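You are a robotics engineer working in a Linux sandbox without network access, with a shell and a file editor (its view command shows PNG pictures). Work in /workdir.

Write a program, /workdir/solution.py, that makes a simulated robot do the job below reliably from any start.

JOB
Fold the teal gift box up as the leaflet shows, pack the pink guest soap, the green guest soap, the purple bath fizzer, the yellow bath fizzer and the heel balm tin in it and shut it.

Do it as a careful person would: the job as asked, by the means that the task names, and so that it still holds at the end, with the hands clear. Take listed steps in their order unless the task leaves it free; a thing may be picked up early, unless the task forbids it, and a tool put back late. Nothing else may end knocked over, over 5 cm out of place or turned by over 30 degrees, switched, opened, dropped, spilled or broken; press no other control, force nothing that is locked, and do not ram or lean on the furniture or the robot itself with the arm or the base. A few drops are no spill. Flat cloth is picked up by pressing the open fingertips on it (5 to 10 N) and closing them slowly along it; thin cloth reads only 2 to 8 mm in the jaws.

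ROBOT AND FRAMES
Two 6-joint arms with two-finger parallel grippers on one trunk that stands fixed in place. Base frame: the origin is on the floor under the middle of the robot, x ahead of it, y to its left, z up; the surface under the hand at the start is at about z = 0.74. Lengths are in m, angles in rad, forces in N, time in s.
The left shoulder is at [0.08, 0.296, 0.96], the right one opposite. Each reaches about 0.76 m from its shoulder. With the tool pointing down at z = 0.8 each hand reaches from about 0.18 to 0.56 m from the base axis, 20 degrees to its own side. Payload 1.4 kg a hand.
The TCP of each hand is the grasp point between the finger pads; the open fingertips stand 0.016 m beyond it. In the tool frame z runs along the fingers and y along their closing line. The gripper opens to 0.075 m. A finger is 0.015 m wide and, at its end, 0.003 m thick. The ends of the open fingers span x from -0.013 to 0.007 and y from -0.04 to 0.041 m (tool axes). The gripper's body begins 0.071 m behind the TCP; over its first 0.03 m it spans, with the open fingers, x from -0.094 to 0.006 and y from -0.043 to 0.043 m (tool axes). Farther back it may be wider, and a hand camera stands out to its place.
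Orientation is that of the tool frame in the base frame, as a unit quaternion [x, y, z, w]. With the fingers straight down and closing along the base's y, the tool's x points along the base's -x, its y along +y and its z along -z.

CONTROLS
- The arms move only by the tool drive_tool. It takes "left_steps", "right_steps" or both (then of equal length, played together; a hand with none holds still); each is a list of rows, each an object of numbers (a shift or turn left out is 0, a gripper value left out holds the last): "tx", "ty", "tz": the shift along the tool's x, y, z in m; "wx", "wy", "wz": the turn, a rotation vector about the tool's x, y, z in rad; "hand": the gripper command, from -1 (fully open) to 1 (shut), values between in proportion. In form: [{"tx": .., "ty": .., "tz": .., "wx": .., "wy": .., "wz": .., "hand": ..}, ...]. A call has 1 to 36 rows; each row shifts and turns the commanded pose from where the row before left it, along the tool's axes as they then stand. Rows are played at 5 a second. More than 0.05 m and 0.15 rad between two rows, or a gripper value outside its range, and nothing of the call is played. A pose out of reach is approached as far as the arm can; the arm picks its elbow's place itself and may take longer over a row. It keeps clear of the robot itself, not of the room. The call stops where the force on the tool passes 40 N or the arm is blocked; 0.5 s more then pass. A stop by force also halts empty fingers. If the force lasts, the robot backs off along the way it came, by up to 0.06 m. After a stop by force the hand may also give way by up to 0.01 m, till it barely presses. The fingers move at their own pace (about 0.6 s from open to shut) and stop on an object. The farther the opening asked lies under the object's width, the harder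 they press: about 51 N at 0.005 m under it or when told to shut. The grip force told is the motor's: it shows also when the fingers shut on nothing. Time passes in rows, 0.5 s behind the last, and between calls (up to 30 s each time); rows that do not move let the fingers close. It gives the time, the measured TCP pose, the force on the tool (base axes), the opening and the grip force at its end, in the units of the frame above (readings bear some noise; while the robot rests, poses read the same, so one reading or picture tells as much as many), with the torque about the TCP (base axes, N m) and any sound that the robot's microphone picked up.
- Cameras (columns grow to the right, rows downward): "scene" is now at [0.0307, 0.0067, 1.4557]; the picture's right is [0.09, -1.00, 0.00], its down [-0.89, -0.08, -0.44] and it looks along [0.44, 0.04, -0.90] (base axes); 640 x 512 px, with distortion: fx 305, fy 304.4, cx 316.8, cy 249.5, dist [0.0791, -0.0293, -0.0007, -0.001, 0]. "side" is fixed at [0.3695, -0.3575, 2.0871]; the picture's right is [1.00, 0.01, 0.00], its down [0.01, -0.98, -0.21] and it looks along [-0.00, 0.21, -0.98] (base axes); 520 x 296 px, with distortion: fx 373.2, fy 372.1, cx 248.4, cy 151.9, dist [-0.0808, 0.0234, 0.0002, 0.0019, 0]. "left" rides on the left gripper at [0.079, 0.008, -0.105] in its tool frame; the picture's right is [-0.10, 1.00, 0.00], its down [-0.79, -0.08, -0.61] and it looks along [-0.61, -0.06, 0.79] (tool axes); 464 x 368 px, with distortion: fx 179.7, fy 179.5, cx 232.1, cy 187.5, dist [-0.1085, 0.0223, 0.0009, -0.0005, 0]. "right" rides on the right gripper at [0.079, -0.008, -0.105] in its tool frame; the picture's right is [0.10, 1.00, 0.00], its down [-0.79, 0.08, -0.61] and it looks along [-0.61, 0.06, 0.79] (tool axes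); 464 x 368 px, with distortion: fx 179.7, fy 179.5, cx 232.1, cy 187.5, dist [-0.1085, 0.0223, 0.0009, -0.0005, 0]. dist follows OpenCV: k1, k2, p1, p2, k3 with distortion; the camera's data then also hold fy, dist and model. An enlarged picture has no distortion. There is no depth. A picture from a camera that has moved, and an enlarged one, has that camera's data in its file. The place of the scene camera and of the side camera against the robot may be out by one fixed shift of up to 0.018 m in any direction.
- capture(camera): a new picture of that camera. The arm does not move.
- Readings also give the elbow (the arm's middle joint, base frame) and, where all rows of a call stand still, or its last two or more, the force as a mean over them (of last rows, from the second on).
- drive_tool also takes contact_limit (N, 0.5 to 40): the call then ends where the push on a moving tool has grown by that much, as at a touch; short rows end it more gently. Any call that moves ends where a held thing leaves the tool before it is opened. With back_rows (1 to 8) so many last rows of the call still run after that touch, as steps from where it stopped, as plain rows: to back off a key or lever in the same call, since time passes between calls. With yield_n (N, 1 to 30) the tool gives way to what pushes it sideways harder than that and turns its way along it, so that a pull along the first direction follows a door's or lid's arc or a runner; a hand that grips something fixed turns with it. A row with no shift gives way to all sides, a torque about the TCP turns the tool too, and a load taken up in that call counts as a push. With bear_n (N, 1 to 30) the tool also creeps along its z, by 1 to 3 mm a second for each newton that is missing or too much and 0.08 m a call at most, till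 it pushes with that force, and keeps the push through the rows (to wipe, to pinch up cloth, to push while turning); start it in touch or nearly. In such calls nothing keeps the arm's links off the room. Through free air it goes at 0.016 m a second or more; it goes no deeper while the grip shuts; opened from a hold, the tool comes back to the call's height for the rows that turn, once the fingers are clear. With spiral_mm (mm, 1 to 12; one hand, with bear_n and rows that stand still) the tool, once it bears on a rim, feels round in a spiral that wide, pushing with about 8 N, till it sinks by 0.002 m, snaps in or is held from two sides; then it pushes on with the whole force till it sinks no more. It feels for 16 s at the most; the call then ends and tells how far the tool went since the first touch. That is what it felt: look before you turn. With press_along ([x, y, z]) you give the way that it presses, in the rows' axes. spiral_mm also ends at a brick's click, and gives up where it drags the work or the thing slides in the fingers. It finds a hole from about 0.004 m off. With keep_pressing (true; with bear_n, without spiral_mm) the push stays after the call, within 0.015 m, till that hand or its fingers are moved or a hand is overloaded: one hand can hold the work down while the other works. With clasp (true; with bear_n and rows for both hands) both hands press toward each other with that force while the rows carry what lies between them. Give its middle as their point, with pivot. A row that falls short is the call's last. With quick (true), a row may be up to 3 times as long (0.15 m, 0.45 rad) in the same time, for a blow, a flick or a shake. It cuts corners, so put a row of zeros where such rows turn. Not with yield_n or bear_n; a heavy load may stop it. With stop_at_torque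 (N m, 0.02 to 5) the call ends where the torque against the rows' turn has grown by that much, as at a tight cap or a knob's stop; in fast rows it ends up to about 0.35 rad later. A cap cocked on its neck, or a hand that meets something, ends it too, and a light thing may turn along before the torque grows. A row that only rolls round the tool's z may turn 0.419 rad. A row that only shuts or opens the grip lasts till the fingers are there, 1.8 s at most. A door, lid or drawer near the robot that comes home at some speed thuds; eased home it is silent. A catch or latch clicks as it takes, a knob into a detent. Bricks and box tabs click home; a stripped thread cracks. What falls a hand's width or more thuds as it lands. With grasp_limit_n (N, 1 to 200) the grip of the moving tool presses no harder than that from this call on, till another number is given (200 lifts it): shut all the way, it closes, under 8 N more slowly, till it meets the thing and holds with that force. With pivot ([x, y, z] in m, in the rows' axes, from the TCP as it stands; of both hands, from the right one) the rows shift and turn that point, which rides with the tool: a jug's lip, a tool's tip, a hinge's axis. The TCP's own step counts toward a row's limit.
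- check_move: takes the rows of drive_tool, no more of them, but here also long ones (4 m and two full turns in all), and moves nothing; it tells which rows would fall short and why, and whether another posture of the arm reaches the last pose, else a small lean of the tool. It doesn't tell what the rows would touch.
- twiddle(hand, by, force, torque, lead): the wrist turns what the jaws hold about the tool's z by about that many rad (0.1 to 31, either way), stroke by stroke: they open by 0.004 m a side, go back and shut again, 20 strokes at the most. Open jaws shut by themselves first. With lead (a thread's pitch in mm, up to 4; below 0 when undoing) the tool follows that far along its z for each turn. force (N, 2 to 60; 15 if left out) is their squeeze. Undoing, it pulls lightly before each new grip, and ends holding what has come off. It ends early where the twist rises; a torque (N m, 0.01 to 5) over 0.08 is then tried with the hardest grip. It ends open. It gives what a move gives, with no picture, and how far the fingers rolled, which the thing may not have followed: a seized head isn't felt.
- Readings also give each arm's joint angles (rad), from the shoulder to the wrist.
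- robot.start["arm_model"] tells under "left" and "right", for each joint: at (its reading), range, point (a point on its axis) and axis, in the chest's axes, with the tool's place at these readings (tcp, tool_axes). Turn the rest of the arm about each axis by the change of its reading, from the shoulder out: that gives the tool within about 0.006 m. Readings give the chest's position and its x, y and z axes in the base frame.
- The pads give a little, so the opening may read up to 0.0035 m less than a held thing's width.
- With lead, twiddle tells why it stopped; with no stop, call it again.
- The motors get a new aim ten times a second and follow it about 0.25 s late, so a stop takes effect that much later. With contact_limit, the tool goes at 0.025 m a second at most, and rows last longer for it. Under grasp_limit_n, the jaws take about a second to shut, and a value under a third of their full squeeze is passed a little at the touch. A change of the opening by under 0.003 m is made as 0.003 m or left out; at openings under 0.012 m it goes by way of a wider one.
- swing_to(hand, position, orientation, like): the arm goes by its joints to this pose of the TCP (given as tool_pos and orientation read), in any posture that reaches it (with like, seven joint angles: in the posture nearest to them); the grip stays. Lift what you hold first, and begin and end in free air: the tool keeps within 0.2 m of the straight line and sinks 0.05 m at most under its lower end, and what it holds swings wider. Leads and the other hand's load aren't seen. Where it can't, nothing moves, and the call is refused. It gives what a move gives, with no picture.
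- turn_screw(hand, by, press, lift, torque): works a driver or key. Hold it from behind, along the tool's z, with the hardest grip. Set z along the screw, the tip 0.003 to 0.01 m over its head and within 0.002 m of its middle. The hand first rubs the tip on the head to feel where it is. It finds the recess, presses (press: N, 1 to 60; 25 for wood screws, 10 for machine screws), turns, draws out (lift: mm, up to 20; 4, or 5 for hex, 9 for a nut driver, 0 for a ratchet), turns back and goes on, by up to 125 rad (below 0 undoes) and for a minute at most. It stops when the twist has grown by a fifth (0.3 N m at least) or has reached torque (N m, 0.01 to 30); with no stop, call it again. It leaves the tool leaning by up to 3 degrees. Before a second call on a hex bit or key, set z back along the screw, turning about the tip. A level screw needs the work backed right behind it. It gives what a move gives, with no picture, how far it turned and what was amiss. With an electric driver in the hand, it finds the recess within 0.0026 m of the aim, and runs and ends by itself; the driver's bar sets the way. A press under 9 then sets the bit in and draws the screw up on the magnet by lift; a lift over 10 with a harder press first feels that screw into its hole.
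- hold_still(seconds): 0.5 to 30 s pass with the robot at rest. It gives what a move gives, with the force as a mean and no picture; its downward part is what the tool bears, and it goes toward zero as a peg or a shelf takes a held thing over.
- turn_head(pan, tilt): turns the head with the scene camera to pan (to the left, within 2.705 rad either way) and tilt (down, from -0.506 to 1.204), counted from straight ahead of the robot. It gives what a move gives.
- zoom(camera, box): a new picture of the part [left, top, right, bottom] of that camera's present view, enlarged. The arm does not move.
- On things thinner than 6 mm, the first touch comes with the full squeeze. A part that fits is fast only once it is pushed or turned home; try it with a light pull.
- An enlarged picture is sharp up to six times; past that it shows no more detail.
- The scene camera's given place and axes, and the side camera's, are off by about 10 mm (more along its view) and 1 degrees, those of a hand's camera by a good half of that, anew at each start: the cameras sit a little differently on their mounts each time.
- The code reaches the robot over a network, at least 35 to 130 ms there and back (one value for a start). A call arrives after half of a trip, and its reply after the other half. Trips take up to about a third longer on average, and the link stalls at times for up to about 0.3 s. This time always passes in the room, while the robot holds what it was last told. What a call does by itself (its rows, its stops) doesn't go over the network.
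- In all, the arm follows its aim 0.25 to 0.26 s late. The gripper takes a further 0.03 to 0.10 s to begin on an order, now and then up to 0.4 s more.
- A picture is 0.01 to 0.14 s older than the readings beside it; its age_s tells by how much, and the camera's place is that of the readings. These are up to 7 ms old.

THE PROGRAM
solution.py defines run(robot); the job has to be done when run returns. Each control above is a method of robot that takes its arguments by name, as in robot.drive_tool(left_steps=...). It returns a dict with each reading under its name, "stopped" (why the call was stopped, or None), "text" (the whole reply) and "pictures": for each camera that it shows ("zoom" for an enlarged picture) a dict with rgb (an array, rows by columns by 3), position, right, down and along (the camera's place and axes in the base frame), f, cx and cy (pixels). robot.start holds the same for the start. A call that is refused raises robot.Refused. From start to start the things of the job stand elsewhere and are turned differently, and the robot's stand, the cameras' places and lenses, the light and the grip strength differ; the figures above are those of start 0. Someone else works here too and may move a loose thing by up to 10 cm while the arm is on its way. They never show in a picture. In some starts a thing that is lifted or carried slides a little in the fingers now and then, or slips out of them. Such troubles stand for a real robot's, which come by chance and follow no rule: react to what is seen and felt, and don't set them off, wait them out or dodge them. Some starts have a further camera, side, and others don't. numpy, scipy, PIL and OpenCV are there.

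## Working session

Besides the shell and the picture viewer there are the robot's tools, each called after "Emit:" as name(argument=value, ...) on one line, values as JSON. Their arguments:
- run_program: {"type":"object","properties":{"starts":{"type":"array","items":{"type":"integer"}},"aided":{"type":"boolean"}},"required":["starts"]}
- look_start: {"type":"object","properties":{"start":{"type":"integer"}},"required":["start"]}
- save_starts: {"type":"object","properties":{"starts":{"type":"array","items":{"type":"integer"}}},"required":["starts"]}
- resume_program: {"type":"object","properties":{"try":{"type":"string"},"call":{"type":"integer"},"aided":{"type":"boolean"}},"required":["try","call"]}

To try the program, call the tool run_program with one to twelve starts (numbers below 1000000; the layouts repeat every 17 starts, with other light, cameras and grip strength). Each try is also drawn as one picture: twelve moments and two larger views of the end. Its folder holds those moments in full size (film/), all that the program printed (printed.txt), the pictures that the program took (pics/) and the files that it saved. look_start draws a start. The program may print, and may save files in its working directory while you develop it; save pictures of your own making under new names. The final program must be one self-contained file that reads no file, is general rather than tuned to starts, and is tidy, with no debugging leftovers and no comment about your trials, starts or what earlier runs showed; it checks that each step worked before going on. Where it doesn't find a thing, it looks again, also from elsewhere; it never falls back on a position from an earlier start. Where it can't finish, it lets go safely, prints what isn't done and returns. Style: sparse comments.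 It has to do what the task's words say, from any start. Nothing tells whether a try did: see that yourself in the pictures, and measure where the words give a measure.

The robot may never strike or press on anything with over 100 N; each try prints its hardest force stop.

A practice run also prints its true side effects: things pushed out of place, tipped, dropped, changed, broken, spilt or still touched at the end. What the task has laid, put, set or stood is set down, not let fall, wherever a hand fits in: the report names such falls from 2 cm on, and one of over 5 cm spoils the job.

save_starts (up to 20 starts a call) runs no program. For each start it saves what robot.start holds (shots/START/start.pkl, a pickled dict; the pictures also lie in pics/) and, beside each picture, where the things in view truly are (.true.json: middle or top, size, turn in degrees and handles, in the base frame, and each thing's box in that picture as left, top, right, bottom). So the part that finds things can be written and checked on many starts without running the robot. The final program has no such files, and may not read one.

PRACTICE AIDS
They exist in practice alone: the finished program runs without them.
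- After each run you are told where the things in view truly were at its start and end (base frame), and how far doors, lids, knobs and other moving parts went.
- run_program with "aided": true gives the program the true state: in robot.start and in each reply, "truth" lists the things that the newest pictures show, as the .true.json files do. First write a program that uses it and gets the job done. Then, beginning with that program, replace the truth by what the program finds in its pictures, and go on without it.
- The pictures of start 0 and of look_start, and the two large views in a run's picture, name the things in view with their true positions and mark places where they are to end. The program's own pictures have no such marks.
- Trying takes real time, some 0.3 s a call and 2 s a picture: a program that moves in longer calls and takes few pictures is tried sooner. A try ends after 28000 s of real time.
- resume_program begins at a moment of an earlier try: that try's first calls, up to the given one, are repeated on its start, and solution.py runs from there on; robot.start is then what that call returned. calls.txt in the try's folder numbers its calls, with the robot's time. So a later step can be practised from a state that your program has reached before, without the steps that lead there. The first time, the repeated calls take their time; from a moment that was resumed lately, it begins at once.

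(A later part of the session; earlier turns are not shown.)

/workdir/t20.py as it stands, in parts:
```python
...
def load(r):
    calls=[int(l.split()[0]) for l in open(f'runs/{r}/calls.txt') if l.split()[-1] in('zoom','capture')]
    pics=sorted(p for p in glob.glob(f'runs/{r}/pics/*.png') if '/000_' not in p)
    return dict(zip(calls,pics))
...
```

```bash
cd /workdir && cat runs/109_start1021/calls.txt | tail -45 | cut -c1-150; cat mp.py; cat dev/probe.py
```

```text
388 776.4 s zoom
389 778.0 s drive_tool
390 779.5 s drive_tool
391 781.5 s drive_tool
392 788.2 s drive_tool
393 792.8 s hold_still
394 798.8 s drive_tool
395 798.9 s zoom
396 803.4 s drive_tool
397 806.4 s drive_tool
398 810.0 s drive_tool
399 810.1 s zoom
400 810.5 s zoom
401 814.0 s drive_tool
402 815.6 s drive_tool
403 816.6 s hold_still
404 816.7 s capture
405 818.0 s drive_tool
406 819.6 s drive_tool
407 821.1 s drive_tool
408 825.5 s drive_tool
409 829.4 s drive_tool
410 830.5 s drive_tool
411 832.3 s drive_tool
412 834.3 s drive_tool
413 838.7 s drive_tool
414 838.8 s zoom
415 839.2 s zoom
416 842.9 s drive_tool
417 844.5 s drive_tool
418 845.5 s hold_still
419 845.6 s capture
420 846.9 s drive_tool
421 848.4 s drive_tool
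422 852.8 s drive_tool
423 857.6 s drive_tool
424 858.8 s drive_tool
425 860.4 s drive_tool
426 862.1 s drive_tool
427 864.1 s drive_tool
428 864.9 s drive_tool
429 867.9 s drive_tool
430 870.1 s drive_tool
431 874.5 s drive_tool
432 876.7 s drive_tool
# mp.py RUN call... : mosaic of the pictures taken at these calls of calls.txt
import sys,glob
from PIL import Image, ImageDraw
r=sys.argv[1]
calls=[int(l.split()[0]) for l in open(f'runs/{r}/calls.txt') if l.split()[-1] in('zoom','capture')]
pics=sorted(p for p in glob.glob(f'runs/{r}/pics/*.png') if '/000_' not in p)
assert len(calls)==len(pics),(len(calls),len(pics))
M=dict(zip(calls,pics))
ns=[]
for a in sys.argv[2:]:
    if '-' in a: lo,hi=map(int,a.split('-')); ns+=[c for c in calls if lo<=c<=hi]
    else: ns.append(int(a))
c=3 if len(ns)<=9 else 4 if len(ns)<=16 else 5; w=1500//c; h=w*4//5
W=Image.new('RGB',(w*c,h*((len(ns)+c-1)//c)))
for i,n in enumerate(ns):
    im=Image.open(M[n]).convert('RGB').resize((w,h)); ImageDraw.Draw(im).text((5,5),str(n),fill='red'); W.paste(im,(i%c*w,i//c*h))
W.save('/tmp/m.png')
import numpy as np, pickle
def run(robot):
    r=robot.start
    print(r['text'][:1500])
    print(r.get('stopped'))
    r=robot.capture(camera='scene')
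    print([(t['name'].replace('teal gift box',''),t.get('now'),t.get('centre') if t['name']=='teal gift box' else '') for t in r['truth'] if 'box' in t['name']])
    robot.capture(camera='left'); robot.capture(camera='right')
```

```bash
cd /workdir && awk '{printf "%s | ", $0} NR%6==0{print ""}' runs/109_start1032/calls.txt | tail -22 | cut -c1-260; ls runs/109_start1032/pics | grep png | tail -30 | tr '\n' ' '
```

```text
193 349.9 s zoom | 194 353.3 s drive_tool | 195 353.4 s zoom | 196 354.9 s drive_tool | 197 356.5 s drive_tool | 198 359.3 s drive_tool | 
199 363.9 s drive_tool | 200 368.4 s hold_still | 201 371.8 s drive_tool | 202 371.9 s zoom | 203 375.8 s drive_tool | 204 375.8 s zoom | 
205 377.4 s drive_tool | 206 380.0 s drive_tool | 207 384.6 s drive_tool | 208 389.1 s hold_still | 209 392.7 s drive_tool | 210 392.8 s zoom | 
211 395.1 s drive_tool | 212 395.2 s zoom | 213 396.8 s drive_tool | 214 398.3 s drive_tool | 215 399.5 s drive_tool | 216 402.1 s drive_tool | 
217 405.6 s drive_tool | 218 405.7 s zoom | 219 407.3 s drive_tool | 220 410.4 s drive_tool | 221 414.1 s drive_tool | 222 418.1 s drive_tool | 
223 421.0 s drive_tool | 224 423.6 s drive_tool | 225 426.2 s drive_tool | 226 426.2 s zoom | 227 431.7 s drive_tool | 228 433.0 s drive_tool | 
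229 433.1 s zoom | 230 433.9 s swing_to | 231 435.4 s drive_tool | 232 436.6 s drive_tool | 233 439.3 s drive_tool | 234 443.7 s drive_tool | 
235 443.8 s zoom | 236 444.5 s swing_to | 237 446.1 s drive_tool | 238 447.7 s drive_tool | 239 449.2 s drive_tool | 240 450.4 s drive_tool | 
241 452.2 s drive_tool | 242 453.3 s drive_tool | 243 454.3 s drive_tool | 244 455.8 s drive_tool | 245 456.9 s drive_tool | 246 458.3 s drive_tool | 
247 460.3 s drive_tool | 248 463.0 s drive_tool | 249 465.6 s drive_tool | 250 469.0 s drive_tool | 251 469.1 s zoom | 252 474.8 s drive_tool | 
253 475.9 s drive_tool | 254 476.0 s zoom | 255 477.6 s drive_tool | 256 478.8 s drive_tool | 257 481.3 s drive_tool | 258 485.7 s drive_tool | 
259 485.8 s zoom | 260 487.4 s drive_tool | 261 488.9 s drive_tool | 262 490.1 s drive_tool | 263 491.9 s drive_tool | 264 493.1 s drive_tool | 
265 494.0 s drive_tool | 266 495.0 s drive_tool | 267 496.2 s drive_tool | 268 497.5 s drive_tool | 269 499.5 s drive_tool | 270 502.3 s drive_tool | 
271 504.9 s drive_tool | 272 508.3 s drive_tool | 273 508.3 s zoom | 274 514.2 s drive_tool | 275 515.4 s drive_tool | 276 515.4 s zoom | 
277 517.0 s drive_tool | 278 518.6 s drive_tool | 279 519.8 s drive_tool | 280 522.3 s drive_tool | 281 526.7 s drive_tool | 282 526.8 s zoom | 
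283 528.4 s drive_tool | 284 529.9 s drive_tool | 285 531.1 s drive_tool | 286 532.9 s drive_tool | 287 534.0 s drive_tool | 288 535.0 s drive_tool | 
289 536.0 s drive_tool | 290 537.1 s drive_tool | 291 538.5 s drive_tool | 292 540.5 s drive_tool | 293 543.4 s drive_tool | 294 545.9 s drive_tool | 
295 549.3 s drive_tool | 296 549.4 s zoom | 297 555.7 s drive_tool | 298 556.9 s drive_tool | 299 557.0 s zoom | 300 558.5 s drive_tool | 
301 559.7 s drive_tool | 302 562.3 s drive_tool | 303 566.7 s drive_tool | 304 566.7 s zoom | 305 568.3 s drive_tool | 306 569.9 s drive_tool | 
307 571.4 s drive_tool | 308 572.6 s drive_tool | 309 574.3 s drive_tool | 310 575.6 s drive_tool | 311 576.5 s drive_tool | 312 577.5 s drive_tool | 
313 578.6 s drive_tool | 314 580.0 s drive_tool | 315 582.0 s drive_tool | 316 584.8 s drive_tool | 317 587.4 s drive_tool | 318 590.7 s drive_tool | 
319 590.8 s zoom | 320 595.2 s drive_tool | 321 597.8 s drive_tool | 322 602.2 s drive_tool | 323 605.4 s drive_tool | 
170_zoom.png 173_zoom.png 184_zoom.png 186_zoom.png 198_zoom.png 200_zoom.png 209_zoom.png 211_zoom.png 219_zoom.png 221_zoom.png 229_zoom.png 231_zoom.png 239_zoom.png 242_zoom.png 248_zoom.png 250_zoom.png 257_zoom.png 266_zoom.png 269_zoom.png 276_zoom.png 293_zoom.png 296_zoom.png 301_zoom.png 316_zoom.png 319_zoom.png 326_zoom.png 340_zoom.png 344_zoom.png 349_zoom.png 365_zoom.png 
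```

```bash
cd /workdir && python mp.py 109_start1032 202-319
```

```text
(no output)
```

View /tmp/m.png

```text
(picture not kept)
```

```bash
cd /workdir && cat ro.py | head -50; ls runs | grep ^108; ls runs/$(ls runs | grep ^108 | head -1); cat build.sh; cat dev/shim.py 2>/dev/null | head -90
```

```text
# ro.py RUNPREFIX... : the roll-over, step by step: outer finger y,z | Fy,Fz | front,top,inner | ears
import sys,glob,pickle,re,numpy as np
for p in sys.argv[1:]:
  if p.startswith('-'): continue
  for d in sorted(glob.glob(f'runs/{p}*')):
    try: L=pickle.load(open(d+'/log.pkl','rb')); T=open(d+'/trace.txt').read().split('\n')
    except Exception: continue
    ns=[int(l.split()[0][1:]) for l in T if l.startswith('#') and l.split()[1:2]==['roll_over']][4:18]
    A={}; out=[]
    for e in L:
        for t in e['r'].get('truth') or []: A[t['name'].replace('teal gift box ','')]=t.get('now')
        if e['n'] in ns:
            x,y,yaw=e['box']; c,s=np.cos(np.radians(yaw)),np.sin(np.radians(yaw)); R=np.array([[c,-s,0],[s,c,0],[0,0,1]])
            P,Q=e['pose']['left']; w=e['r']['left_grip_width']
            f=[R.T@((P+Q@[0.001,k*w/2,0.016])*1000-[x,y,740]) for k in(1,-1)]; F=R.T@e['r']['left_contact_force']
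            out.append(f"o{f[0][1]:.0f},{f[0][2]:.0f} F{F[1]:.0f},{F[2]:.0f} {A['front wall']:.0f}/{A['wall top']:.0f}/{A['inner wall']:.0f} e{max(A['left front ear'],A['right front ear']):.0f}"+(f" i{f[1][1]:.0f},{f[1][2]:.0f}" if '-i' in sys.argv else ''))
    print(d[5:].replace('_start',':'),'|'.join(out))
108_start1013
108_start208
108_start216
108_start311
108_start325
108_start326
108_start335
108_start336
108_start349
108_start351
108_start352
108_start354
calls.txt
film
film.png
log.pkl
mark_170.pkl
mark_215.pkl
mark_234.pkl
mark_270.pkl
mark_62.pkl
mark_70.pkl
pics
printed.txt
solution.py
trace.txt
#!/bin/bash
# build.sh final | build.sh [RESUME|-] [LAST] [mainfile]
cd /workdir
if [ "$1" = final ]; then cat src/*.py > solution.py; else
R=None; [ -n "$1" ] && [ "$1" != - ] && R="'$1'"
(cat src/*.py dev/shim.py; echo "RESUME=$R; LAST=${2:-None}; MAIN=None"; [ -n "$3" ] && cat $3) > solution.py; fi
python -m py_compile solution.py


import pickle, io, sys, time, traceback
np.set_printoptions(suppress=True,linewidth=200,precision=1)
TN={'front wall':'front','right side':'near side','left side':'far side','right front ear':'near front ear','left front ear':'far front ear','right back ear':'near back ear','left back ear':'far back ear','wall top':'top','inner wall':'inner','back wall':'back','lid':'lid','lid flap':'flap','right lid wing':'near wing','left lid wing':'far wing'}
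sh=lambda n:''.join(w[0] for w in n.split()) if ' ' in n else n
D=dict(n=0,truth={},told={},tie=None); LOG=[]; JOB=[]; TR=[]
I=lambda v:','.join(f'{e:.0f}' for e in np.array(v)+0.0)
def tr(*a):
    TR.append(' '.join(map(str,a)))
def tbox():
    b=D['truth'].get('')
    return b and Frame(b['centre'][0]*1000,b['centre'][1]*1000,b['yaw']%360-180)
def where():
    f=sys._getframe(1); out=[]
    while f:
        if isinstance(f.f_locals.get('self'),Bench) and not f.f_code.co_name.startswith(('_','<','go')): out.append(f.f_code.co_name)
        f=f.f_back
    return out[0] if out else ''
def wrap(cls,name):
    def deco(f):
        old=getattr(cls,name); setattr(cls,name,lambda s,*a,**k:f(old,s,*a,**k))
    return deco
@wrap(Rig,'call')
def _(old,s,control,**kw):
    r=old(s,control,**kw); D['n']+=1
    T={t['name'].replace('teal gift box','').strip():t for t in r.get('truth') or []}; D['truth'].update(T); D['fresh']=set(T)
    j=JOB[0]
    LOG.append(dict(n=D['n'],name=control,kw=kw,r={k:v for k,v in r.items() if k!='pictures' or control in('zoom','capture')},fix=s.scene_shift,bal=s.balance,box=j.box and (*j.box.at[:2],j.box.yaw),ang=dict(j.angles),loose=set(j.loose),pose={h:a.pose for h,a in s.arms.items()},err={h:a.error for h,a in s.arms.items()}))
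    new={sh(TN[k]):t['now'] for k,t in sorted(T.items()) if k in TN and abs(t['now']-D['told'].get(sh(TN[k]),0))>1.5}; D['told'].update(new)
    txt=' '.join(f'{k}={v:.0f}' for k,v in new.items())
    if '' in T:
        b=tbox(); t=f"[{I([*b.at[:2],b.yaw])} t{T['']['tilt']}]"
        if t!=D.get('tb'): D['tb']=t; txt=t+' '+txt
    ex=' | '.join(l for l in r['text'].split('\n') if not l.startswith(('t:','left_','right_','chest','head pan','left joints allow','right joints allow','stops so far')))[:170] if control in('drive_tool','hold_still') else ''
    F=j.box or ROOM
    hs=' '.join(f"{h[0]} {I(F.local(a.tip))} e={I(F.R.T@(a.tip-s.goals[h].point)*1000)} F={I(F.R.T@a.force)} w={a.width*1000:.1f}/{s.reply[h+'_grasp_force']:.0f}" for h,a in s.arms.items() if h+'_steps' in kw or kw.get('hand')==h)
    tr(f"#{D['n']} {where()} {'' if control=='drive_tool' else control}",hs,txt,ex)
    return r
@wrap(Rig,'plan')
def _(old,s,hand,frame,way,*a):
    rows=old(s,hand,frame,way,*a)
    if CHECK: CHECK(s,hand,rows)
    return rows
CHECK=None
@wrap(BoxFit,'misfit')
def _(old,s):
    m=old(s)
    if not s.doubt: TR[-1]+=f' glance={m:.3f}'; return m
    G,A=s.state(); T={TN[k]:t['now'] for k,t in D['truth'].items() if k in TN}; b=tbox(); e=''
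    if b and '' in D['fresh']:
        if D['tie'] is None: D['tie']=(G.at,b.at,b.yaw-G.yaw)
        g0,b0,dy=D['tie']; e='err'+str(np.r_[(about(EZ,dy)@(G.at-g0)+b0-b.at)[:2],G.yaw+dy-b.yaw])
    tr(f"   fit {I([*G.at[:2],G.yaw])} moved{s.x[:3]} {e} mis={m:.3f} d={max(s.doubt['x'],s.doubt['y']):.1f}",' '.join(f"{sh(k)}{A[k]:.0f}"+(f"/{T[k]:.0f}" if k in T and abs(T[k]-A[k])>2.5 else '')+('?' if s.doubt[k]>3 else '') for k in s.loose))
    return m
@wrap(Arm,'learn')
def _(old,s,A,y,cov):
    k=np.repeat([1000,57.3],3) if len(y)==6 else 1; pre=y-A@s.error; r=old(s,A,y,cov); tr('   learn',pre*k,r*k); return r
class P(pickle.Pickler):
    def persistent_id(s,o):
        if isinstance(o,type) and globals().get(o.__name__) is o and o.__module__==Rig.__module__: return o.__name__
        if o is JOB[0].rig.robot: return 'ROBOT'
class U(pickle.Unpickler):
    def persistent_load(s,n): return globals()[n]
def mark(name):
    j=JOB[0]; j.rig.wait(0.5); P(open(f'mark_{D["n"]}.pkl','wb')).dump((j,D,name)); tr('MARK',name,D['n'],'t',j.rig.reply['t'])
    print(f"{name}@{D['n']}",end=' ')
def run(robot):
    global ROBOT
    ROBOT=robot; first=0
    if RESUME:
        j,d,first=min((U(open(f'/workdir/runs/{r}.pkl','rb')).load() for r in RESUME.split(',')),key=lambda m:abs(m[0].rig.reply['t']-robot.start['t'])); D.update(d)
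    else: j=Job(Rig(robot))
    JOB.append(j)
    try:
        if MAIN: MAIN(j)
        else:
            for k,(name,step) in list(enumerate(j.steps()))[first:LAST]:
                step(); mark(k+1)
    except (Snag,Stuck) as e:
        print('GAVE UP',D['n'],repr(e)); tr('GAVE UP',repr(e))
    except Exception as e: print('CRASH',D['n'],repr(e)); tr(traceback.format_exc()[-1500:])
    finally:
        pickle.dump(LOG,open('log.pkl','wb')); open('trace.txt','w').write('\n'.join(TR)+'\n')
```

```bash
cd /workdir && cat src/20_arm.py src/75_crease.py
```

```text
class Arm(Chain):
    """One arm, with a model of how far its hand truly is from where it is read.

    The error is linear in joint offsets, a shift and lean of the arm's foot, sag under its own
    weight, link lengths, and the seat of the hand camera."""

    MASSES = np.array([1.47, 0.98, 0.47, 0.40, 0.65])
    STIFFNESS = np.array([80.0, 80.0, 80.0, 10.0, 10.0, 10.0])
    FLEX = np.array([0.0025, 0.0011, 0.0014, 0.005, 0.006, 0.003])
    BULGES = ((0.087, 0, -0.117), 0.048), ((-0.046, 0, -0.169), 0.08)
    TRUNK_CORNER = 0.148, 0.848
    OWN = 17
    strain = np.zeros(6)

    def __init__(self, name, start):
        super().__init__(start['arm_model'][name], np.array(start['chest position']))
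        self.name = name
        self.shoulder = self.points[0].copy()
        self.forget()
        self.update(start)
        self.aim = self.read

    def forget(self):
        self.info = np.eye(self.OWN + 6)
        self.sum = np.zeros(self.OWN + 6)
        self.sum[11:15] = 1.0
        self.error = self.sum.copy()

    def update(self, reply):
        h = self.name
        self.read = (np.array(reply[h + '_tool_pos']), Rot.from_quat(reply[h + '_orientation']).as_matrix())
        self.q = np.array(reply[h + '_joint angles'])[self.keep]
        self.force = np.array(reply.get(h + '_mean force', reply[h + '_contact_force']))
        self.width = reply[h + '_grip_width']

    def basis(self, q):
        p, R, P, A = self.forward(q)
        centres = np.array([(P[1] + P[2]) / 2, (P[2] + P[3]) / 2, P[4], P[5], p + R @ [-0.04, 0, -0.08]])
        weights = np.outer(self.MASSES, [0, 0, -9.81])
        load = [np.cross(centres[j - 1:] - P[j], weights[j - 1:]).sum(0) @ A[j] for j in range(1, 5)]
        J = np.vstack([np.cross(A, p - P).T, A.T])
        E = np.eye(3)
        return np.c_[0.03 * J,
                     np.vstack([E * [0.03, 0.03, 0.015], 0 * E]),
                     0.02 * np.vstack([np.cross(E, p - P[0]).T, E])[:, :2],
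                     J[:, 1:5] * load * [0.0008, 0.001, 0.003, 0.003],
                     0.004 * np.vstack([np.c_[P[2] - P[1], P[3] - P[2]], np.zeros((3, 2))])]

    def offset(self, q):
        d = self.basis(q) @ self.error[:self.OWN]
        return d[:3], turn(d[3:])

    @property
    def pose(self):
        """Where the TCP truly is."""
        d, D = self.offset(self.q)
        (at, Q), (to, S) = self.forward(self.q)[:2], self.forward(self.q - self.strain)[:2]
        return self.read[0] + d + to - at, S @ Q.T @ D @ self.read[1]

    @property
    def tip(self):
        p, R = self.pose
        return p + R @ TIP

    def aim_for(self, p, R, q, push=None, point=TIP):
        """The command that truly brings the TCP to this pose and makes the tip push with this force,
        the joint angles there and the shortfall."""
        for _ in range(2):
            d, D = self.offset(q)
            aim = p - d, D.T @ R
            q, miss = self.inverse(*aim, q)
        self.strain = np.zeros(6)
        if push is not None and np.any(push):
            at, Q, P, A = self.forward(q)
            torque = np.cross(A, at + Q @ point - P) @ push
            self.strain = torque * self.FLEX
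            to, S = self.forward(q + torque / self.STIFFNESS + self.strain)[:2]
            aim = aim[0] + to - at, S @ Q.T @ aim[1]
        return aim, q, miss

    def aim_tip(self, point, R, q, push, finger):
        """The command for the fingertips, and its joint angles. At the wrist's limit, the fingers lean outward."""
        for lean in (*range(0, 32, 2), 0):
            S = about(np.cross(point - self.shoulder, EZ), lean) @ R
            aim, there, miss = self.aim_for(point - S @ TIP, S, q, push, TIP + finger / 1000 * EY)
            if miss < 0.001:
                break
        return aim, there

    def reaches(self, frame, at):
        """Whether the arm gets there with some reach to spare and with the hand off the trunk."""
        R, strain = frame.R @ at.turn, self.strain
        p = frame.world(at.point) - R @ TIP
        (aim, S), q, _ = self.aim_for(p, R, self.at, frame.R @ at.push, TIP + at.finger / 1000 * EY)
        miss = self.aim_for(p + 0.015 * unit((p - self.shoulder) * (1, 1, 0)), R, q)[2]
        self.strain = strain
        return miss < 0.001 and all(np.linalg.norm(np.maximum((aim + S @ middle)[::2] - self.TRUNK_CORNER, 0)) > radius
                                    for middle, radius in self.BULGES)

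    def compliance(self, point):
        p, R, P, A = self.forward(self.q)
        J = np.cross(A, p + R @ point - P).T
        return J * (1 / self.STIFFNESS + self.FLEX) @ J.T

    def step_to(self, pose):
        p, R = self.aim
        return np.r_[R.T @ (pose[0] - p), rotvec(R.T @ pose[1])]

    def row(self, step, jaws=None):
        """The row of drive_tool for this step, which from now on counts as made."""
        p, R = self.aim
        self.aim = p + R @ step[:3], R @ turn(step[3:])
        row = dict(zip(('tx', 'ty', 'tz', 'wx', 'wy', 'wz'), map(float, step)))
        return row if jaws is None else {**row, 'hand': float(np.clip(1 - jaws / 37.5, -1, 1))}

    def camera_basis(self, view):
        p, R = self.read
        B = self.basis(self.q)
        B[:3] += np.cross(B[3:].T, view.given[0] - p).T
        return np.c_[B, np.block([[0.005 * R, 0 * R], [0 * R, 0.011 * R]])]

    def place_camera(self, view):
        view.shift(self.camera_basis(view) @ self.error)

    def learn(self, A, y, cov):
        """Takes in a measurement and gives what is left unexplained of it."""
        W = np.linalg.inv(cov)
        self.info += A.T @ W @ A
        self.sum += A.T @ W @ y
        self.error = np.linalg.solve(self.info, self.sum)
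        return y - A @ self.error

    def learn_seat(self, view, pixels):
        """Takes in where the hand camera sees the tips of its own open fingers."""
        p, R = self.read
        corners = p + np.array([[0.0062, s * (self.width / 2 + 0.0013), 0.0157] for s in (-1, 1)]) @ R.T
        seat = self.camera_basis(view)
        seat[:, :self.OWN] = 0

        def seen(e):
            view.shift(seat @ e)
            return view.project(corners)[0].ravel()

        e = np.zeros(len(self.error))
        for _ in range(3):
            A = np.array([(seen(e + 0.01 * d) - seen(e)) / 0.01 for d in np.eye(len(e))]).T
            y = pixels.ravel() - seen(e) + A @ e
            e = np.linalg.solve(A.T @ A + 0.2 * np.eye(len(e)), A.T @ y)
        self.learn(A, y, np.eye(4) * (view.f / 900) ** 2)


class Crease(NamedTuple):
    """A panel that the right hand bends up from the table: a point of its crease, the bearing and length of the
    panel from there, the bearing of the hand's camera, how far it may be bent, and how far the hand can roll and
    lean back."""
    name: str
    hinge: tuple
    bearing: float
    length: float
    camera: float
    furthest: float = 163
    roll: float = 55
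    back: float = -10

    def along(self, angle):
        return np.array([cos(self.bearing) * cos(angle), sin(self.bearing) * cos(angle), sin(angle)])

    def hand(self, roll):
        return tool(self.bearing, roll, self.camera)

    def astride(self, roll, span, jaws, inside, press=0, share=0, pull=0):
        """One finger pressing on the card so far inside the crease, the other a span away with a share of the load."""
        R, across = self.hand(roll), span * self.along(roll)
        foot = np.r_[self.hinge, 4 + 2.5 * sin(max(roll, 0))] - inside * self.along(0)
        return At(foot + across / 2, R, jaws, -press * EZ - pull * self.along(0), (share - 1) * R[:, 1] @ across / 2)

    def pinch(self, angle, radius, jaws, press=0):
        """The fingers on both faces of the panel."""
        return At(np.r_[self.hinge, 1.5] + radius * self.along(angle), self.hand(angle - 90), jaws, -press * EZ)


FAR_SIDE = Crease('far side', (91.5, -20), 0, 51.4, 270)
NEAR_SIDE = Crease('near side', (-91.5, -40), 180, 51.4, 270, 155, 48, -12)
FAR_WING = Crease('far wing', (87.3, -225), 0, 42.9, 90)
NEAR_WING = Crease('near wing', (-87.3, -225), 180, 42.9, 90, 163, 44, -12)
FLAP = Crease('flap', (-35, -285.5), -90, 45.5, 180, 103)
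INNER = Crease('inner', (0, 139.4), 90, 49, 180, 50, 46)


class Creaser(Bench):
    """Bends panels up with one hand. The card springs back by a third or more, so each bend goes well beyond."""

    def fold_up(self, crease, least, wanted=0):
        name, span, wedged_from = crease.name, (crease.name, -3, 108), 0

        def stroke():
            nonlocal wedged_from
            angle = self.angles[name]
            if angle < np.clip(wedged_from + 2, 9, 18):
                wedged_from = 0
                self.lift(crease)
            elif angle < 47 + crease.back:
                wedged_from = angle
                self.wedge(crease)
            else:
                self.bend_over(crease)

        self.persist(f'the {name} does not stay up', lambda: self.angles[name] >= least, stroke, span, tries=12)
        self.persist(None, lambda: self.angles[name] >= wanted, stroke, span, tries=1)

    def most_roll(self, most, waypoint):
        arm = self.rig.arms['right']
        return next((roll for roll in np.arange(most, 20, -2) if arm.reaches(self.box, waypoint(roll))), min(most, 20))

    def lift(self, crease):
        """Grips the flat panel between its edge and the groove of its crease, and rolls the hand."""
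        at, wide, held = crease.astride, crease.length + 6, crease.length - 3
        most = self.most_roll(crease.roll, lambda roll: at(roll, held, 0, -3, 20, pull=4))
        self.approach('right', at(-4, wide, wide, 1).backed(12))
        self.go(right=[at(-4, wide, wide, 1)] + [at(-4, wide, wide, 1, 20, 0.7)] * 2, pace=3)
        self.go(right=[at(-4, held + 2, 0, -1, 20, 0.7)] * 4 + [at(-3, held + 1, 0, -2, 20, 0.3, 4)], grip=18)
        self.go(right=[at(roll, held, 0, -3, 20, pull=4) for roll in np.r_[0:18:7j, 23:most:6j, [most] * 6]])
        self.go(right=[at(0.56 * most, held, None, -3, 20), at(0.46 * most, held, wide, -3, 10),
                       at(0.4 * most, held, wide, -3).backed(5), at(0, wide, wide, 0).backed(15),
                       at(0, wide, wide, 0).backed(70)])

    def wedge(self, crease):
        """The same for a panel that is part way up: its edge catches on the outer finger's pad."""
        at, wide = crease.astride, crease.length * cos(self.angles[crease.name]) + 14
        self.approach('right', at(0, wide, wide + 4, 6).backed(12))
        self.go(right=[at(0, wide, wide, 6, press) for press in (0, 1.5, 3, 4)], pace=3)
        self.go(right=[at(0, wide - 14, 0, -1, 4)] * 8, grip=10)
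        held = min(self.rig.opening('right'), wide)
        caught = np.degrees(np.arccos(min(held / crease.length, 1)))
        held = held if held > 10 else wide - 16
        most = self.most_roll(min(crease.roll, crease.furthest - caught), lambda roll: at(roll, held, 0, 0, 18))
        self.angles[crease.name] = max(self.angles[crease.name], 0.6 * (caught + most - 20))
        self.go(right=[at(0, held, 0, -2, 11)] + [at(roll, held, 0, 0, 18) for roll in np.r_[5:most:9j, [most] * 8]])
        self.go(right=[at(0.62 * most, held, None, 0, 18), at(0.52 * most, held, None, 0, 9),
                       at(0.42 * most, held, wide, 0).backed(5), at(0, held, wide, 0).backed(15),
                       at(0, held, wide, 0).backed(70)])

    def bend_over(self, crease):
        """Pinches the panel near its edge, turns it in as far as the hand can lean, and pries it down the rest."""
        angle, radius = self.angles[crease.name], crease.length - 15
        slant = 15 * abs(cos(angle - crease.back))

        def pry(to, press, roll):
            sunk = 7.5 * sin(to - 90 - roll) * crease.along(180 + roll)
            return crease.pinch(to, radius, 0, press)._replace(turn=crease.hand(roll)).shifted(sunk)

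        most = self.most_roll(min(crease.furthest - 90, 45), lambda roll: pry(120 + roll, 21, roll))
        leaning, furthest = 90 + most, min(crease.furthest, 123 + most)
        around = At(crease.pinch(angle, radius, 0).point + slant / 2 * crease.along(crease.back),
                    crease.hand(crease.back), slant + 19)
        self.approach('right', around.backed(20)._replace(turn=crease.hand(-5)), 40)
        self.go(right=[around] * 2, pace=10)
        self.go(right=[around._replace(jaws=0)] + [crease.pinch(90 + crease.back, radius, 0)] * 5, pace=6, grip=22)
        if self.rig.opening('right') < 1:
            self.angles[crease.name] = 0
            raise Snag('the panel is not in the jaws')
        self.go(right=[crease.pinch(to, radius, 0, np.interp(to, (90, 125), (1, 9)))
                       for to in np.r_[90:leaning:7j, leaning]])
        way_back = []
        if furthest > leaning:
            way = [pry(to, press, most) for to, press in np.linspace((leaning + 4, 12), (furthest, 21), 4)]
            self.go(right=way + way[-1:] * 2)
            way_back = [pry((leaning + furthest) / 2, 8, most), pry(leaning, 3, most)]
        self.rig.wait(4)
        free = min(98, leaning - 23)
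        self.go(right=way_back + [crease.pinch(to, radius, 0) for to in np.linspace(min(leaning, 127), free, 5)]
                + [crease.pinch(free, radius, 30)] * 3 + [crease.pinch(free, radius + 50, 30)])

    def flatten(self, crease):
        """Folds a standing panel right over with the outer finger while the inner one holds the card down."""
        def at(roll, span, press=0, share=0):
            return crease.astride(roll, span, span, crease.length + 4, press, share)

        self.approach('right', crease.astride(0, 75, 75, 25).backed(12))
        self.go(right=[at(8, 75).backed(8)])
        self.rig.settle('right')
        self.go(right=[at(8, 75), at(8, 75, 22)], pace=5)
        for roll, span, share in ((28, 60, 0.1), (35, 45, 0.3), (33, 32, 0.6),
                                  (25, 22, 0.8), (12, 17, 0.8), (4, 17, 0.8)):
            self.go(right=[at(roll, span, 22, share)], pace=3, swing=0.08, ease=True)
        self.rig.wait(4)
        self.go(right=[at(20, 30, 15, 0.6), at(25, 50, 11, 0.3), at(15, 72)], pace=5, ease=True)
        self.go(right=[at(15, 72).backed(80)])

    def carry(self, place):
        """Slides the box to a place by a side wall that is up."""
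        def slide():
            walls = [wall for wall in (FAR_SIDE, NEAR_SIDE) if self.angles[wall.name] > 45]
            wall = walls[-int(self.box.at[0] - self.origin[0] > 410)]
            held, free = wall.pinch(85, 25, 0), wall.pinch(85, 25, 30 + max(80 - self.angles[wall.name], 0))
            self.approach('right', free.backed(35), 30)
            self.go(right=[free] + [held] * 6, grip=25)
            self.box = place
            self.go(right=[held] * 2 + [free] * 3 + [free.backed(65)], pace=12, swing=0.06)

        self.persist('the box does not come along', lambda: self.box.apart(place) < 22, slide)
```

```bash
cd /workdir && cat > ct.py <<'E'
import sys,glob,re
for p in sys.argv[1:]:
  for d in sorted(glob.glob(f'runs/{p}*')):
    try: T=open(d+'/trace.txt').read().split('\n')
    except Exception: continue
    idx=[i for i,l in enumerate(T) if l.split()[1:2]==['crease_top']]
    if not idx: continue
    out=[]
    for i in range(idx[0],min(idx[-1]+6,len(T))):
        l=T[i]
        if l.strip().startswith('fit'): out.append(' '.join(w for w in l.split() if w.startswith(('front','top','inner'))))
        elif 'force' in l and 'stop' in l.lower(): out.append('STOP '+l[l.find('stopped'):][:80])
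    print(d[5:],' || '.join(out))
E
python ct.py 108 107 105 104 103 102 101 | cut -c1-220
python - <<'E'
import pickle,glob,numpy as np
for d in sorted(glob.glob('/workdir/runs/108*')):
    L=pickle.load(open(d+'/log.pkl','rb')); T=open(d+'/trace.txt').read().split('\n')
    ns=[int(l.split()[0][1:]) for l in T if l.startswith('#') and l.split()[1:2] in(['crease_top'],['hold_base'],['roll_over'])]
    print(d[-8:],' '.join(f"{np.linalg.norm(e['r']['right_contact_force']):.0f}" for e in L if e['n'] in ns and 'right_contact_force' in e['r']))
E
```

```text
108_start1013 inner25/18 front16
108_start208 inner22/17 front17
108_start216 inner25/18 front15
108_start311 inner24/20 front17
108_start325 inner22 front16
108_start326 inner21/18 front18
108_start335 inner26/20 front13/18
108_start336 inner24/21 front17
108_start349 inner23/18 front15/20
108_start351 inner21 front18
108_start352 inner27/19 front15
108_start354 inner22/19 front16
105_start311 inner22/20 front16
105_start325 inner21 front15
105_start326 inner21 front18
105_start329 inner26/18 front11/17
105_start330 inner26/20 front17
105_start332 inner18 front20/24
105_start333 inner26/22 front16/19
105_start335 inner24/19 front13/16
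105_start336 inner26 front17
105_start339 inner24/21 front14/18
105_start341 inner26/18 front12/15
105_start349 inner23 front16/21
104_start310 inner22/18 front18
104_start311 inner22/19 front14
104_start314 inner26/18 front15
104_start317 inner22/18 front18
104_start318 inner30/20 front13/17
104_start319 inner26/20 front15
104_start320 inner22/19 front16
104_start321 inner26/17 front13
104_start322 inner22/19 front16
104_start323 inner24/18 front17
104_start324 inner25/18 front14/18
101_start208 inner22/18 front17
101_start213 inner22/18 front16/19
101_start216 inner26/18 front17
tart1013 1 27 27 30 28 27 28 28 28 28 27 27 27 28 29 27 27 28 18
start208 2 25 24 25 26 24 25 25 25 26 26 25 26 26 26 26 26 26 16
start216 1 27 26 30 27 27 27 28 27 26 27 27 28 27 27 27 27 28 16 3 27 26 26 27 26 26 28 27 28 17
start311 1 27 27 29 27 27 28 28 28 27 27 28 27 28 28 27 27 28 18
start325 1 25 24 27 25 24 25 26 25 25 24 25 24 25 25 25 25 25 15
start326 2 26 28 29 27 27 28 27 28 27 27 26 29 28 28 27 28 27 18
start335 2 27 27 28 29 27 28 29 29 28 28 27 29 28 28 29 27 29 19
start336 2 27 24 27 24 25 24 26 26 24 25 25 25 25 26 25 25 25 17
start349 3 27 29 29 28 28 27 28 28 28 27 27 27 29 29 28 29 29 19
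start351 2 23 23 25 23 23 23 24 23 23 24 23 22 23 25 24 24 23 24 24 14
start352 3 26 26 28 27 27 27 26 27 26 27 27 27 26 27 2 2 28 26 27 27 28 26 27 27 27 18
start354 3 27 27 30 27 28 27 28 28 27 27 27 28 28 29 28 28 28 17
```

```bash
cd /workdir && cp dev/probe.py solution.py
```

```text
(no output)
```

Emit:
resume_program(try="109_start1021", call=428, aided=true)

```text
start 1021: the program ran to its end; ended at 865 s after 3 calls; force stops 0; side effects: gift tray was pushed out of place; picture: runs/110_start1021/film.png
truly, at the start (base frame, m): teal gift box middle [0.427, -0.32, 0.741], turned 178.0 degrees; pink guest soap middle [0.6, -0.019, 0.753], turned 95.0 degrees; teal gift box inside top [0.427, -0.322, 0.743], turned 178.0 degrees; green guest soap middle [0.516, 0.061, 0.753], turned 95.0 degrees; purple bath fizzer middle [0.598, 0.063, 0.753], turned 92.0 degrees; yellow bath fizzer middle [0.518, -0.021, 0.753], turned 92.0 degrees; heel balm tin middle [0.437, 0.017, 0.753], turned 92.0 degrees; teal gift box right front ear middle [0.315, -0.208, 0.741], turned to -0.0 degrees (shut 90.0, open 0.0); teal gift box right side middle [0.31, -0.315, 0.741], turned to 0.0 degrees (shut 90.0, open 0.0); teal gift box front wall middle [0.432, -0.213, 0.741], turned to -0.0 degrees (shut 90.0, open 0.0); teal gift box wall top middle [0.433, -0.184, 0.741], turned to -0.0 degrees (shut 90.0, open 0.0); teal gift box inner wall middle [0.434, -0.156, 0.741], turned to -0.0 degrees (shut 90.0, open 0.0); teal gift box right back ear middle [0.306, -0.422, 0.741], turned to 0.0 degrees (shut 90.0, open 0.0); teal gift box back wall middle [0.423, -0.427, 0.741], turned to -0.0 degrees (shut 90.0, open 0.0); teal gift box left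 front ear middle [0.548, -0.218, 0.741], turned to -0.0 degrees (shut 90.0, open 0.0); teal gift box left side middle [0.544, -0.325, 0.741], turned to 0.0 degrees (shut 90.0, open 0.0)
truly, at the end (base frame, m): teal gift box middle [0.4, -0.095, 0.741], turned -180.0 degrees; pink guest soap middle [0.536, 0.052, 0.753], turned 93.0 degrees; teal gift box inside top [0.4, -0.096, 0.743], turned -180.0 degrees; green guest soap middle [0.454, 0.135, 0.753], turned 92.0 degrees; purple bath fizzer middle [0.397, -0.13, 0.752], turned 90.0 degrees; yellow bath fizzer middle [0.454, 0.053, 0.753], turned 90.0 degrees; heel balm tin middle [0.452, -0.121, 0.752], turned 90.0 degrees; teal gift box lid flap middle [0.401, -0.328, 0.895], turned to 58.4 degrees (shut 90.0, open 0.0); teal gift box back wall middle [0.4, -0.196, 0.758], turned to 40.6 degrees (shut 90.0, open 0.0); teal gift box left back ear middle [0.463, -0.175, 0.767], turned to 86.1 degrees (shut 90.0, open 0.0); teal gift box right back ear middle [0.337, -0.175, 0.767], turned to 85.9 degrees (shut 90.0, open 0.0); teal gift box left side middle [0.492, -0.094, 0.767], turned to 89.8 degrees (shut 90.0, open 0.0); teal gift box right side middle [0.308, -0.095, 0.767], turned to 89.5 degrees (shut 90.0, open 0.0); teal gift box wall top middle [0.4, -0.016, 0.792], turned to 90.6 degrees (shut 90.0, open 0.0); teal gift box lid middle [0.401, -0.273, 0.825], turned to 0.2 degrees (shut 90.0, open 0.0); teal gift box inner wall middle [0.4, -0.02, 0.767], turned to 88.6 degrees (shut 90.0, open 0.0)
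truly, parts that move: teal gift box right front ear turns from 90 (shut) to 0 (open) degrees: -0 at the start, -20.9 to 149 on the way, 89.6 at the end; teal gift box right side turns from 90 (shut) to 0 (open) degrees: 0 at the start, 0 to 145.5 on the way, 89.5 at the end; teal gift box front wall turns from 90 (shut) to 0 (open) degrees: -0 at the start, -0.1 to 90.7 on the way, 89.4 at the end; teal gift box wall top turns from 90 (shut) to 0 (open) degrees: -0 at the start, -0.2 to 100.2 on the way, 90.6 at the end; teal gift box inner wall turns from 90 (shut) to 0 (open) degrees: -0 at the start, -0 to 109.8 on the way, 88.6 at the end; teal gift box right back ear turns from 90 (shut) to 0 (open) degrees: 0 at the start, -21.1 to 148.4 on the way, 85.9 at the end; teal gift box back wall turns from 90 (shut) to 0 (open) degrees: -0 at the start, -0.3 to 40.6 on the way, 40.6 at the end; teal gift box left front ear turns from 90 (shut) to 0 (open) degrees: -0 at the start, -15.3 to 149.2 on the way, 89.6 at the end
t: 864.9
left_tool_pos: [0.3997, -0.1274, 0.8524]
left_orientation: [0.239, 0.96, -0.048, 0.139]
left_contact_force: [-0.7, 1.9, 0.2]
left_torque: [-0.01, -0.02, 0.0]
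left_grip_width: 0.0478
left_grasp_force: 0.1
left_joint angles: [0.895, 1.29, 0.0, 0.272, 1.299, 1.662, 0.396]
left_elbow: [0.2309, 0.0859, 1.0331]
left hand out of reach, approached as far as the arm can: row 1 (row 1: the arm can't take that pose from this posture; short by 0.004 m and 0.0 rad)
right_tool_pos: [0.3912, -0.4231, 0.9513]
right_orientation: [0.014, 0.995, 0.086, 0.044]
right_contact_force: [0.0, 0.4, -0.4]
right_torque: [0.02, -0.05, -0.04]
right_grip_width: 0.0161
right_grasp_force: 0.2
right_joint angles: [-0.401, 0.463, 0.0, 1.363, 1.299, 1.377, -0.374]
right_elbow: [0.187, -0.354, 1.1959]
left joints allow a turn about the tool's z of: [0.0, -1.571]
chest position: [-0.0002, -0.0001, 0.9602]
chest axes: [[1.0, 0.0, 0.0], [0.0, 1.0, 0.0], [0.0, 0.0, 1.0]]
head pan, tilt: [-0.202, 1.049]
None
[('', None, [0.4, -0.095, 0.741]), (' inside', None, ''), (' lid flap', 58.4, ''), (' back wall', 40.6, ''), (' left back ear', 86.1, ''), (' right back ear', 85.9, ''), (' left side', 89.8, ''), (' right side', 89.5, ''), (' wall top', 90.6, ''), (' lid', 0.2, ''), (' inner wall', 88.6, '')]
```

Emit:
resume_program(try="109_start1032", call=223, aided=true)

```text
start 1032: the program ran to its end; ended at 421 s after 3 calls; force stops 1, the hardest at 40 N; side effects: gift box front is still touched; gift box roll is still touched; gift box inner is still touched; picture: runs/111_start1032/film.png
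truly, at the start (base frame, m): teal gift box middle [0.471, -0.276, 0.741], turned 179.0 degrees; pink guest soap middle [0.41, 0.12, 0.753], turned -87.0 degrees; teal gift box inside top [0.471, -0.278, 0.743], turned 179.0 degrees; green guest soap middle [0.492, 0.038, 0.753], turned -87.0 degrees; purple bath fizzer middle [0.41, 0.038, 0.753], turned -90.0 degrees; yellow bath fizzer middle [0.492, 0.12, 0.753], turned -90.0 degrees; heel balm tin middle [0.572, 0.08, 0.753], turned -90.0 degrees; teal gift box right front ear middle [0.356, -0.167, 0.741], turned to -0.0 degrees (shut 90.0, open 0.0); teal gift box right side middle [0.354, -0.275, 0.741], turned to 0.0 degrees (shut 90.0, open 0.0); teal gift box front wall middle [0.473, -0.169, 0.741], turned to -0.0 degrees (shut 90.0, open 0.0); teal gift box wall top middle [0.473, -0.14, 0.741], turned to -0.0 degrees (shut 90.0, open 0.0); teal gift box inner wall middle [0.474, -0.112, 0.741], turned to -0.0 degrees (shut 90.0, open 0.0); teal gift box right back ear middle [0.352, -0.381, 0.741], turned to 0.0 degrees (shut 90.0, open 0.0); teal gift box back wall middle [0.469, -0.384, 0.741], turned to -0.0 degrees (shut 90.0, open 0.0); teal gift box left front ear middle [0.59, -0.171, 0.741], turned to -0.0 degrees (shut 90.0, open 0.0); teal gift box left side middle [0.588, -0.278, 0.741], turned to 0.0 degrees (shut 90.0, open 0.0)
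truly, at the end (base frame, m): teal gift box middle [0.367, -0.198, 0.742], turned 177.0 degrees; pink guest soap middle [0.383, 0.138, 0.753], turned -87.0 degrees; teal gift box inside top [0.367, -0.199, 0.743], turned 177.0 degrees; green guest soap middle [0.465, 0.056, 0.753], turned -86.0 degrees; purple bath fizzer middle [0.383, 0.056, 0.753], turned -89.0 degrees; yellow bath fizzer middle [0.465, 0.138, 0.753], turned -90.0 degrees; heel balm tin middle [0.545, 0.099, 0.753], turned -90.0 degrees; teal gift box inner wall middle [0.373, -0.071, 0.775], turned to 20.7 degrees (shut 90.0, open 0.0); teal gift box wall top middle [0.374, -0.065, 0.748], turned to 81.0 degrees (shut 90.0, open 0.0); teal gift box front wall middle [0.372, -0.09, 0.743], turned to 2.8 degrees (shut 90.0, open 0.0); teal gift box back wall middle [0.362, -0.305, 0.742], turned to -0.0 degrees (shut 90.0, open 0.0); teal gift box right front ear middle [0.304, -0.114, 0.771], turned to 86.7 degrees (shut 90.0, open 0.0); teal gift box right back ear middle [0.296, -0.275, 0.771], turned to 85.1 degrees (shut 90.0, open 0.0); teal gift box left back ear middle [0.428, -0.281, 0.769], turned to 85.3 degrees (shut 90.0, open 0.0); teal gift box left front ear middle [0.435, -0.121, 0.769], turned to 86.1 degrees (shut 90.0, open 0.0); teal gift box right side middle [0.272, -0.193, 0.767], turned to 81.0 degrees (shut 90.0, open 0.0)
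truly, parts that move: teal gift box right front ear turns from 90 (shut) to 0 (open) degrees: -0 at the start, -7.1 to 150.1 on the way, 86.7 at the end; teal gift box right side turns from 90 (shut) to 0 (open) degrees: 0 at the start, 0 to 139.6 on the way, 81 at the end; teal gift box front wall turns from 90 (shut) to 0 (open) degrees: -0 at the start, -0.1 to 39.2 on the way, 2.8 at the end; teal gift box wall top turns from 90 (shut) to 0 (open) degrees: -0 at the start, -0.4 to 81 on the way, 81 at the end; teal gift box inner wall turns from 90 (shut) to 0 (open) degrees: -0 at the start, -0 to 45.3 on the way, 20.7 at the end; teal gift box right back ear turns from 90 (shut) to 0 (open) degrees: 0 at the start, -7.4 to 147.2 on the way, 85.1 at the end; teal gift box back wall turns from 90 (shut) to 0 (open) degrees: -0 at the start, -0.1 to 0.2 on the way, -0 at the end; teal gift box left front ear turns from 90 (shut) to 0 (open) degrees: -0 at the start, -23.9 to 149.2 on the way, 86.1 at the end
t: 421.0
left_tool_pos: [0.3606, -0.0676, 0.7661]
left_orientation: [0.051, 0.944, 0.108, 0.308]
left_contact_force: [0.0, 0.4, 1.6]
left_torque: [-0.1, 0.23, 0.01]
left_grip_width: 0.0035
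left_grasp_force: 30.4
left_joint angles: [1.038, 0.937, 0.0, 1.375, 0.637, 2.213, 0.866]
left_elbow: [0.178, 0.099, 1.1159]
right_tool_pos: [0.362, -0.244, 0.7573]
right_orientation: [0.064, 0.966, 0.219, 0.118]
right_contact_force: [1.1, -0.4, -0.3]
right_torque: [0.1, -0.05, 0.0]
right_grip_width: 0.0
right_grasp_force: 40.6
right_joint angles: [-0.066, 0.489, 0.0, 2.304, 0.094, 1.133, 0.124]
right_elbow: [0.204, -0.3089, 1.193]
left joints allow a turn about the tool's z of: [2.967, -1.047]
chest position: [0.0, -0.0001, 0.96]
chest axes: [[1.0, 0.0, 0.0], [0.0, 1.0, 0.0], [0.0, 0.0, 1.0]]
head pan, tilt: [-0.201, 1.051]
stops so far: 1, the hardest at 40 N
stopped in row 12 (left hand): the force on the tool passed its limit at 40 N (the readings are from after the stop); the commanded pose is now the measured one
stopped in row 12 (left hand): the force on the tool passed its limit at 40 N (the readings are from after the stop); the commanded pose is now the measured one
[('', None, [0.367, -0.198, 0.742]), (' inside', None, ''), (' inner wall', 20.7, ''), (' wall top', 81.0, ''), (' front wall', 2.8, ''), (' back wall', -0.0, ''), (' right front ear', 86.7, ''), (' right back ear', 85.1, ''), (' left back ear', 85.3, ''), (' left front ear', 86.1, ''), (' right side', 81.0, '')]
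```

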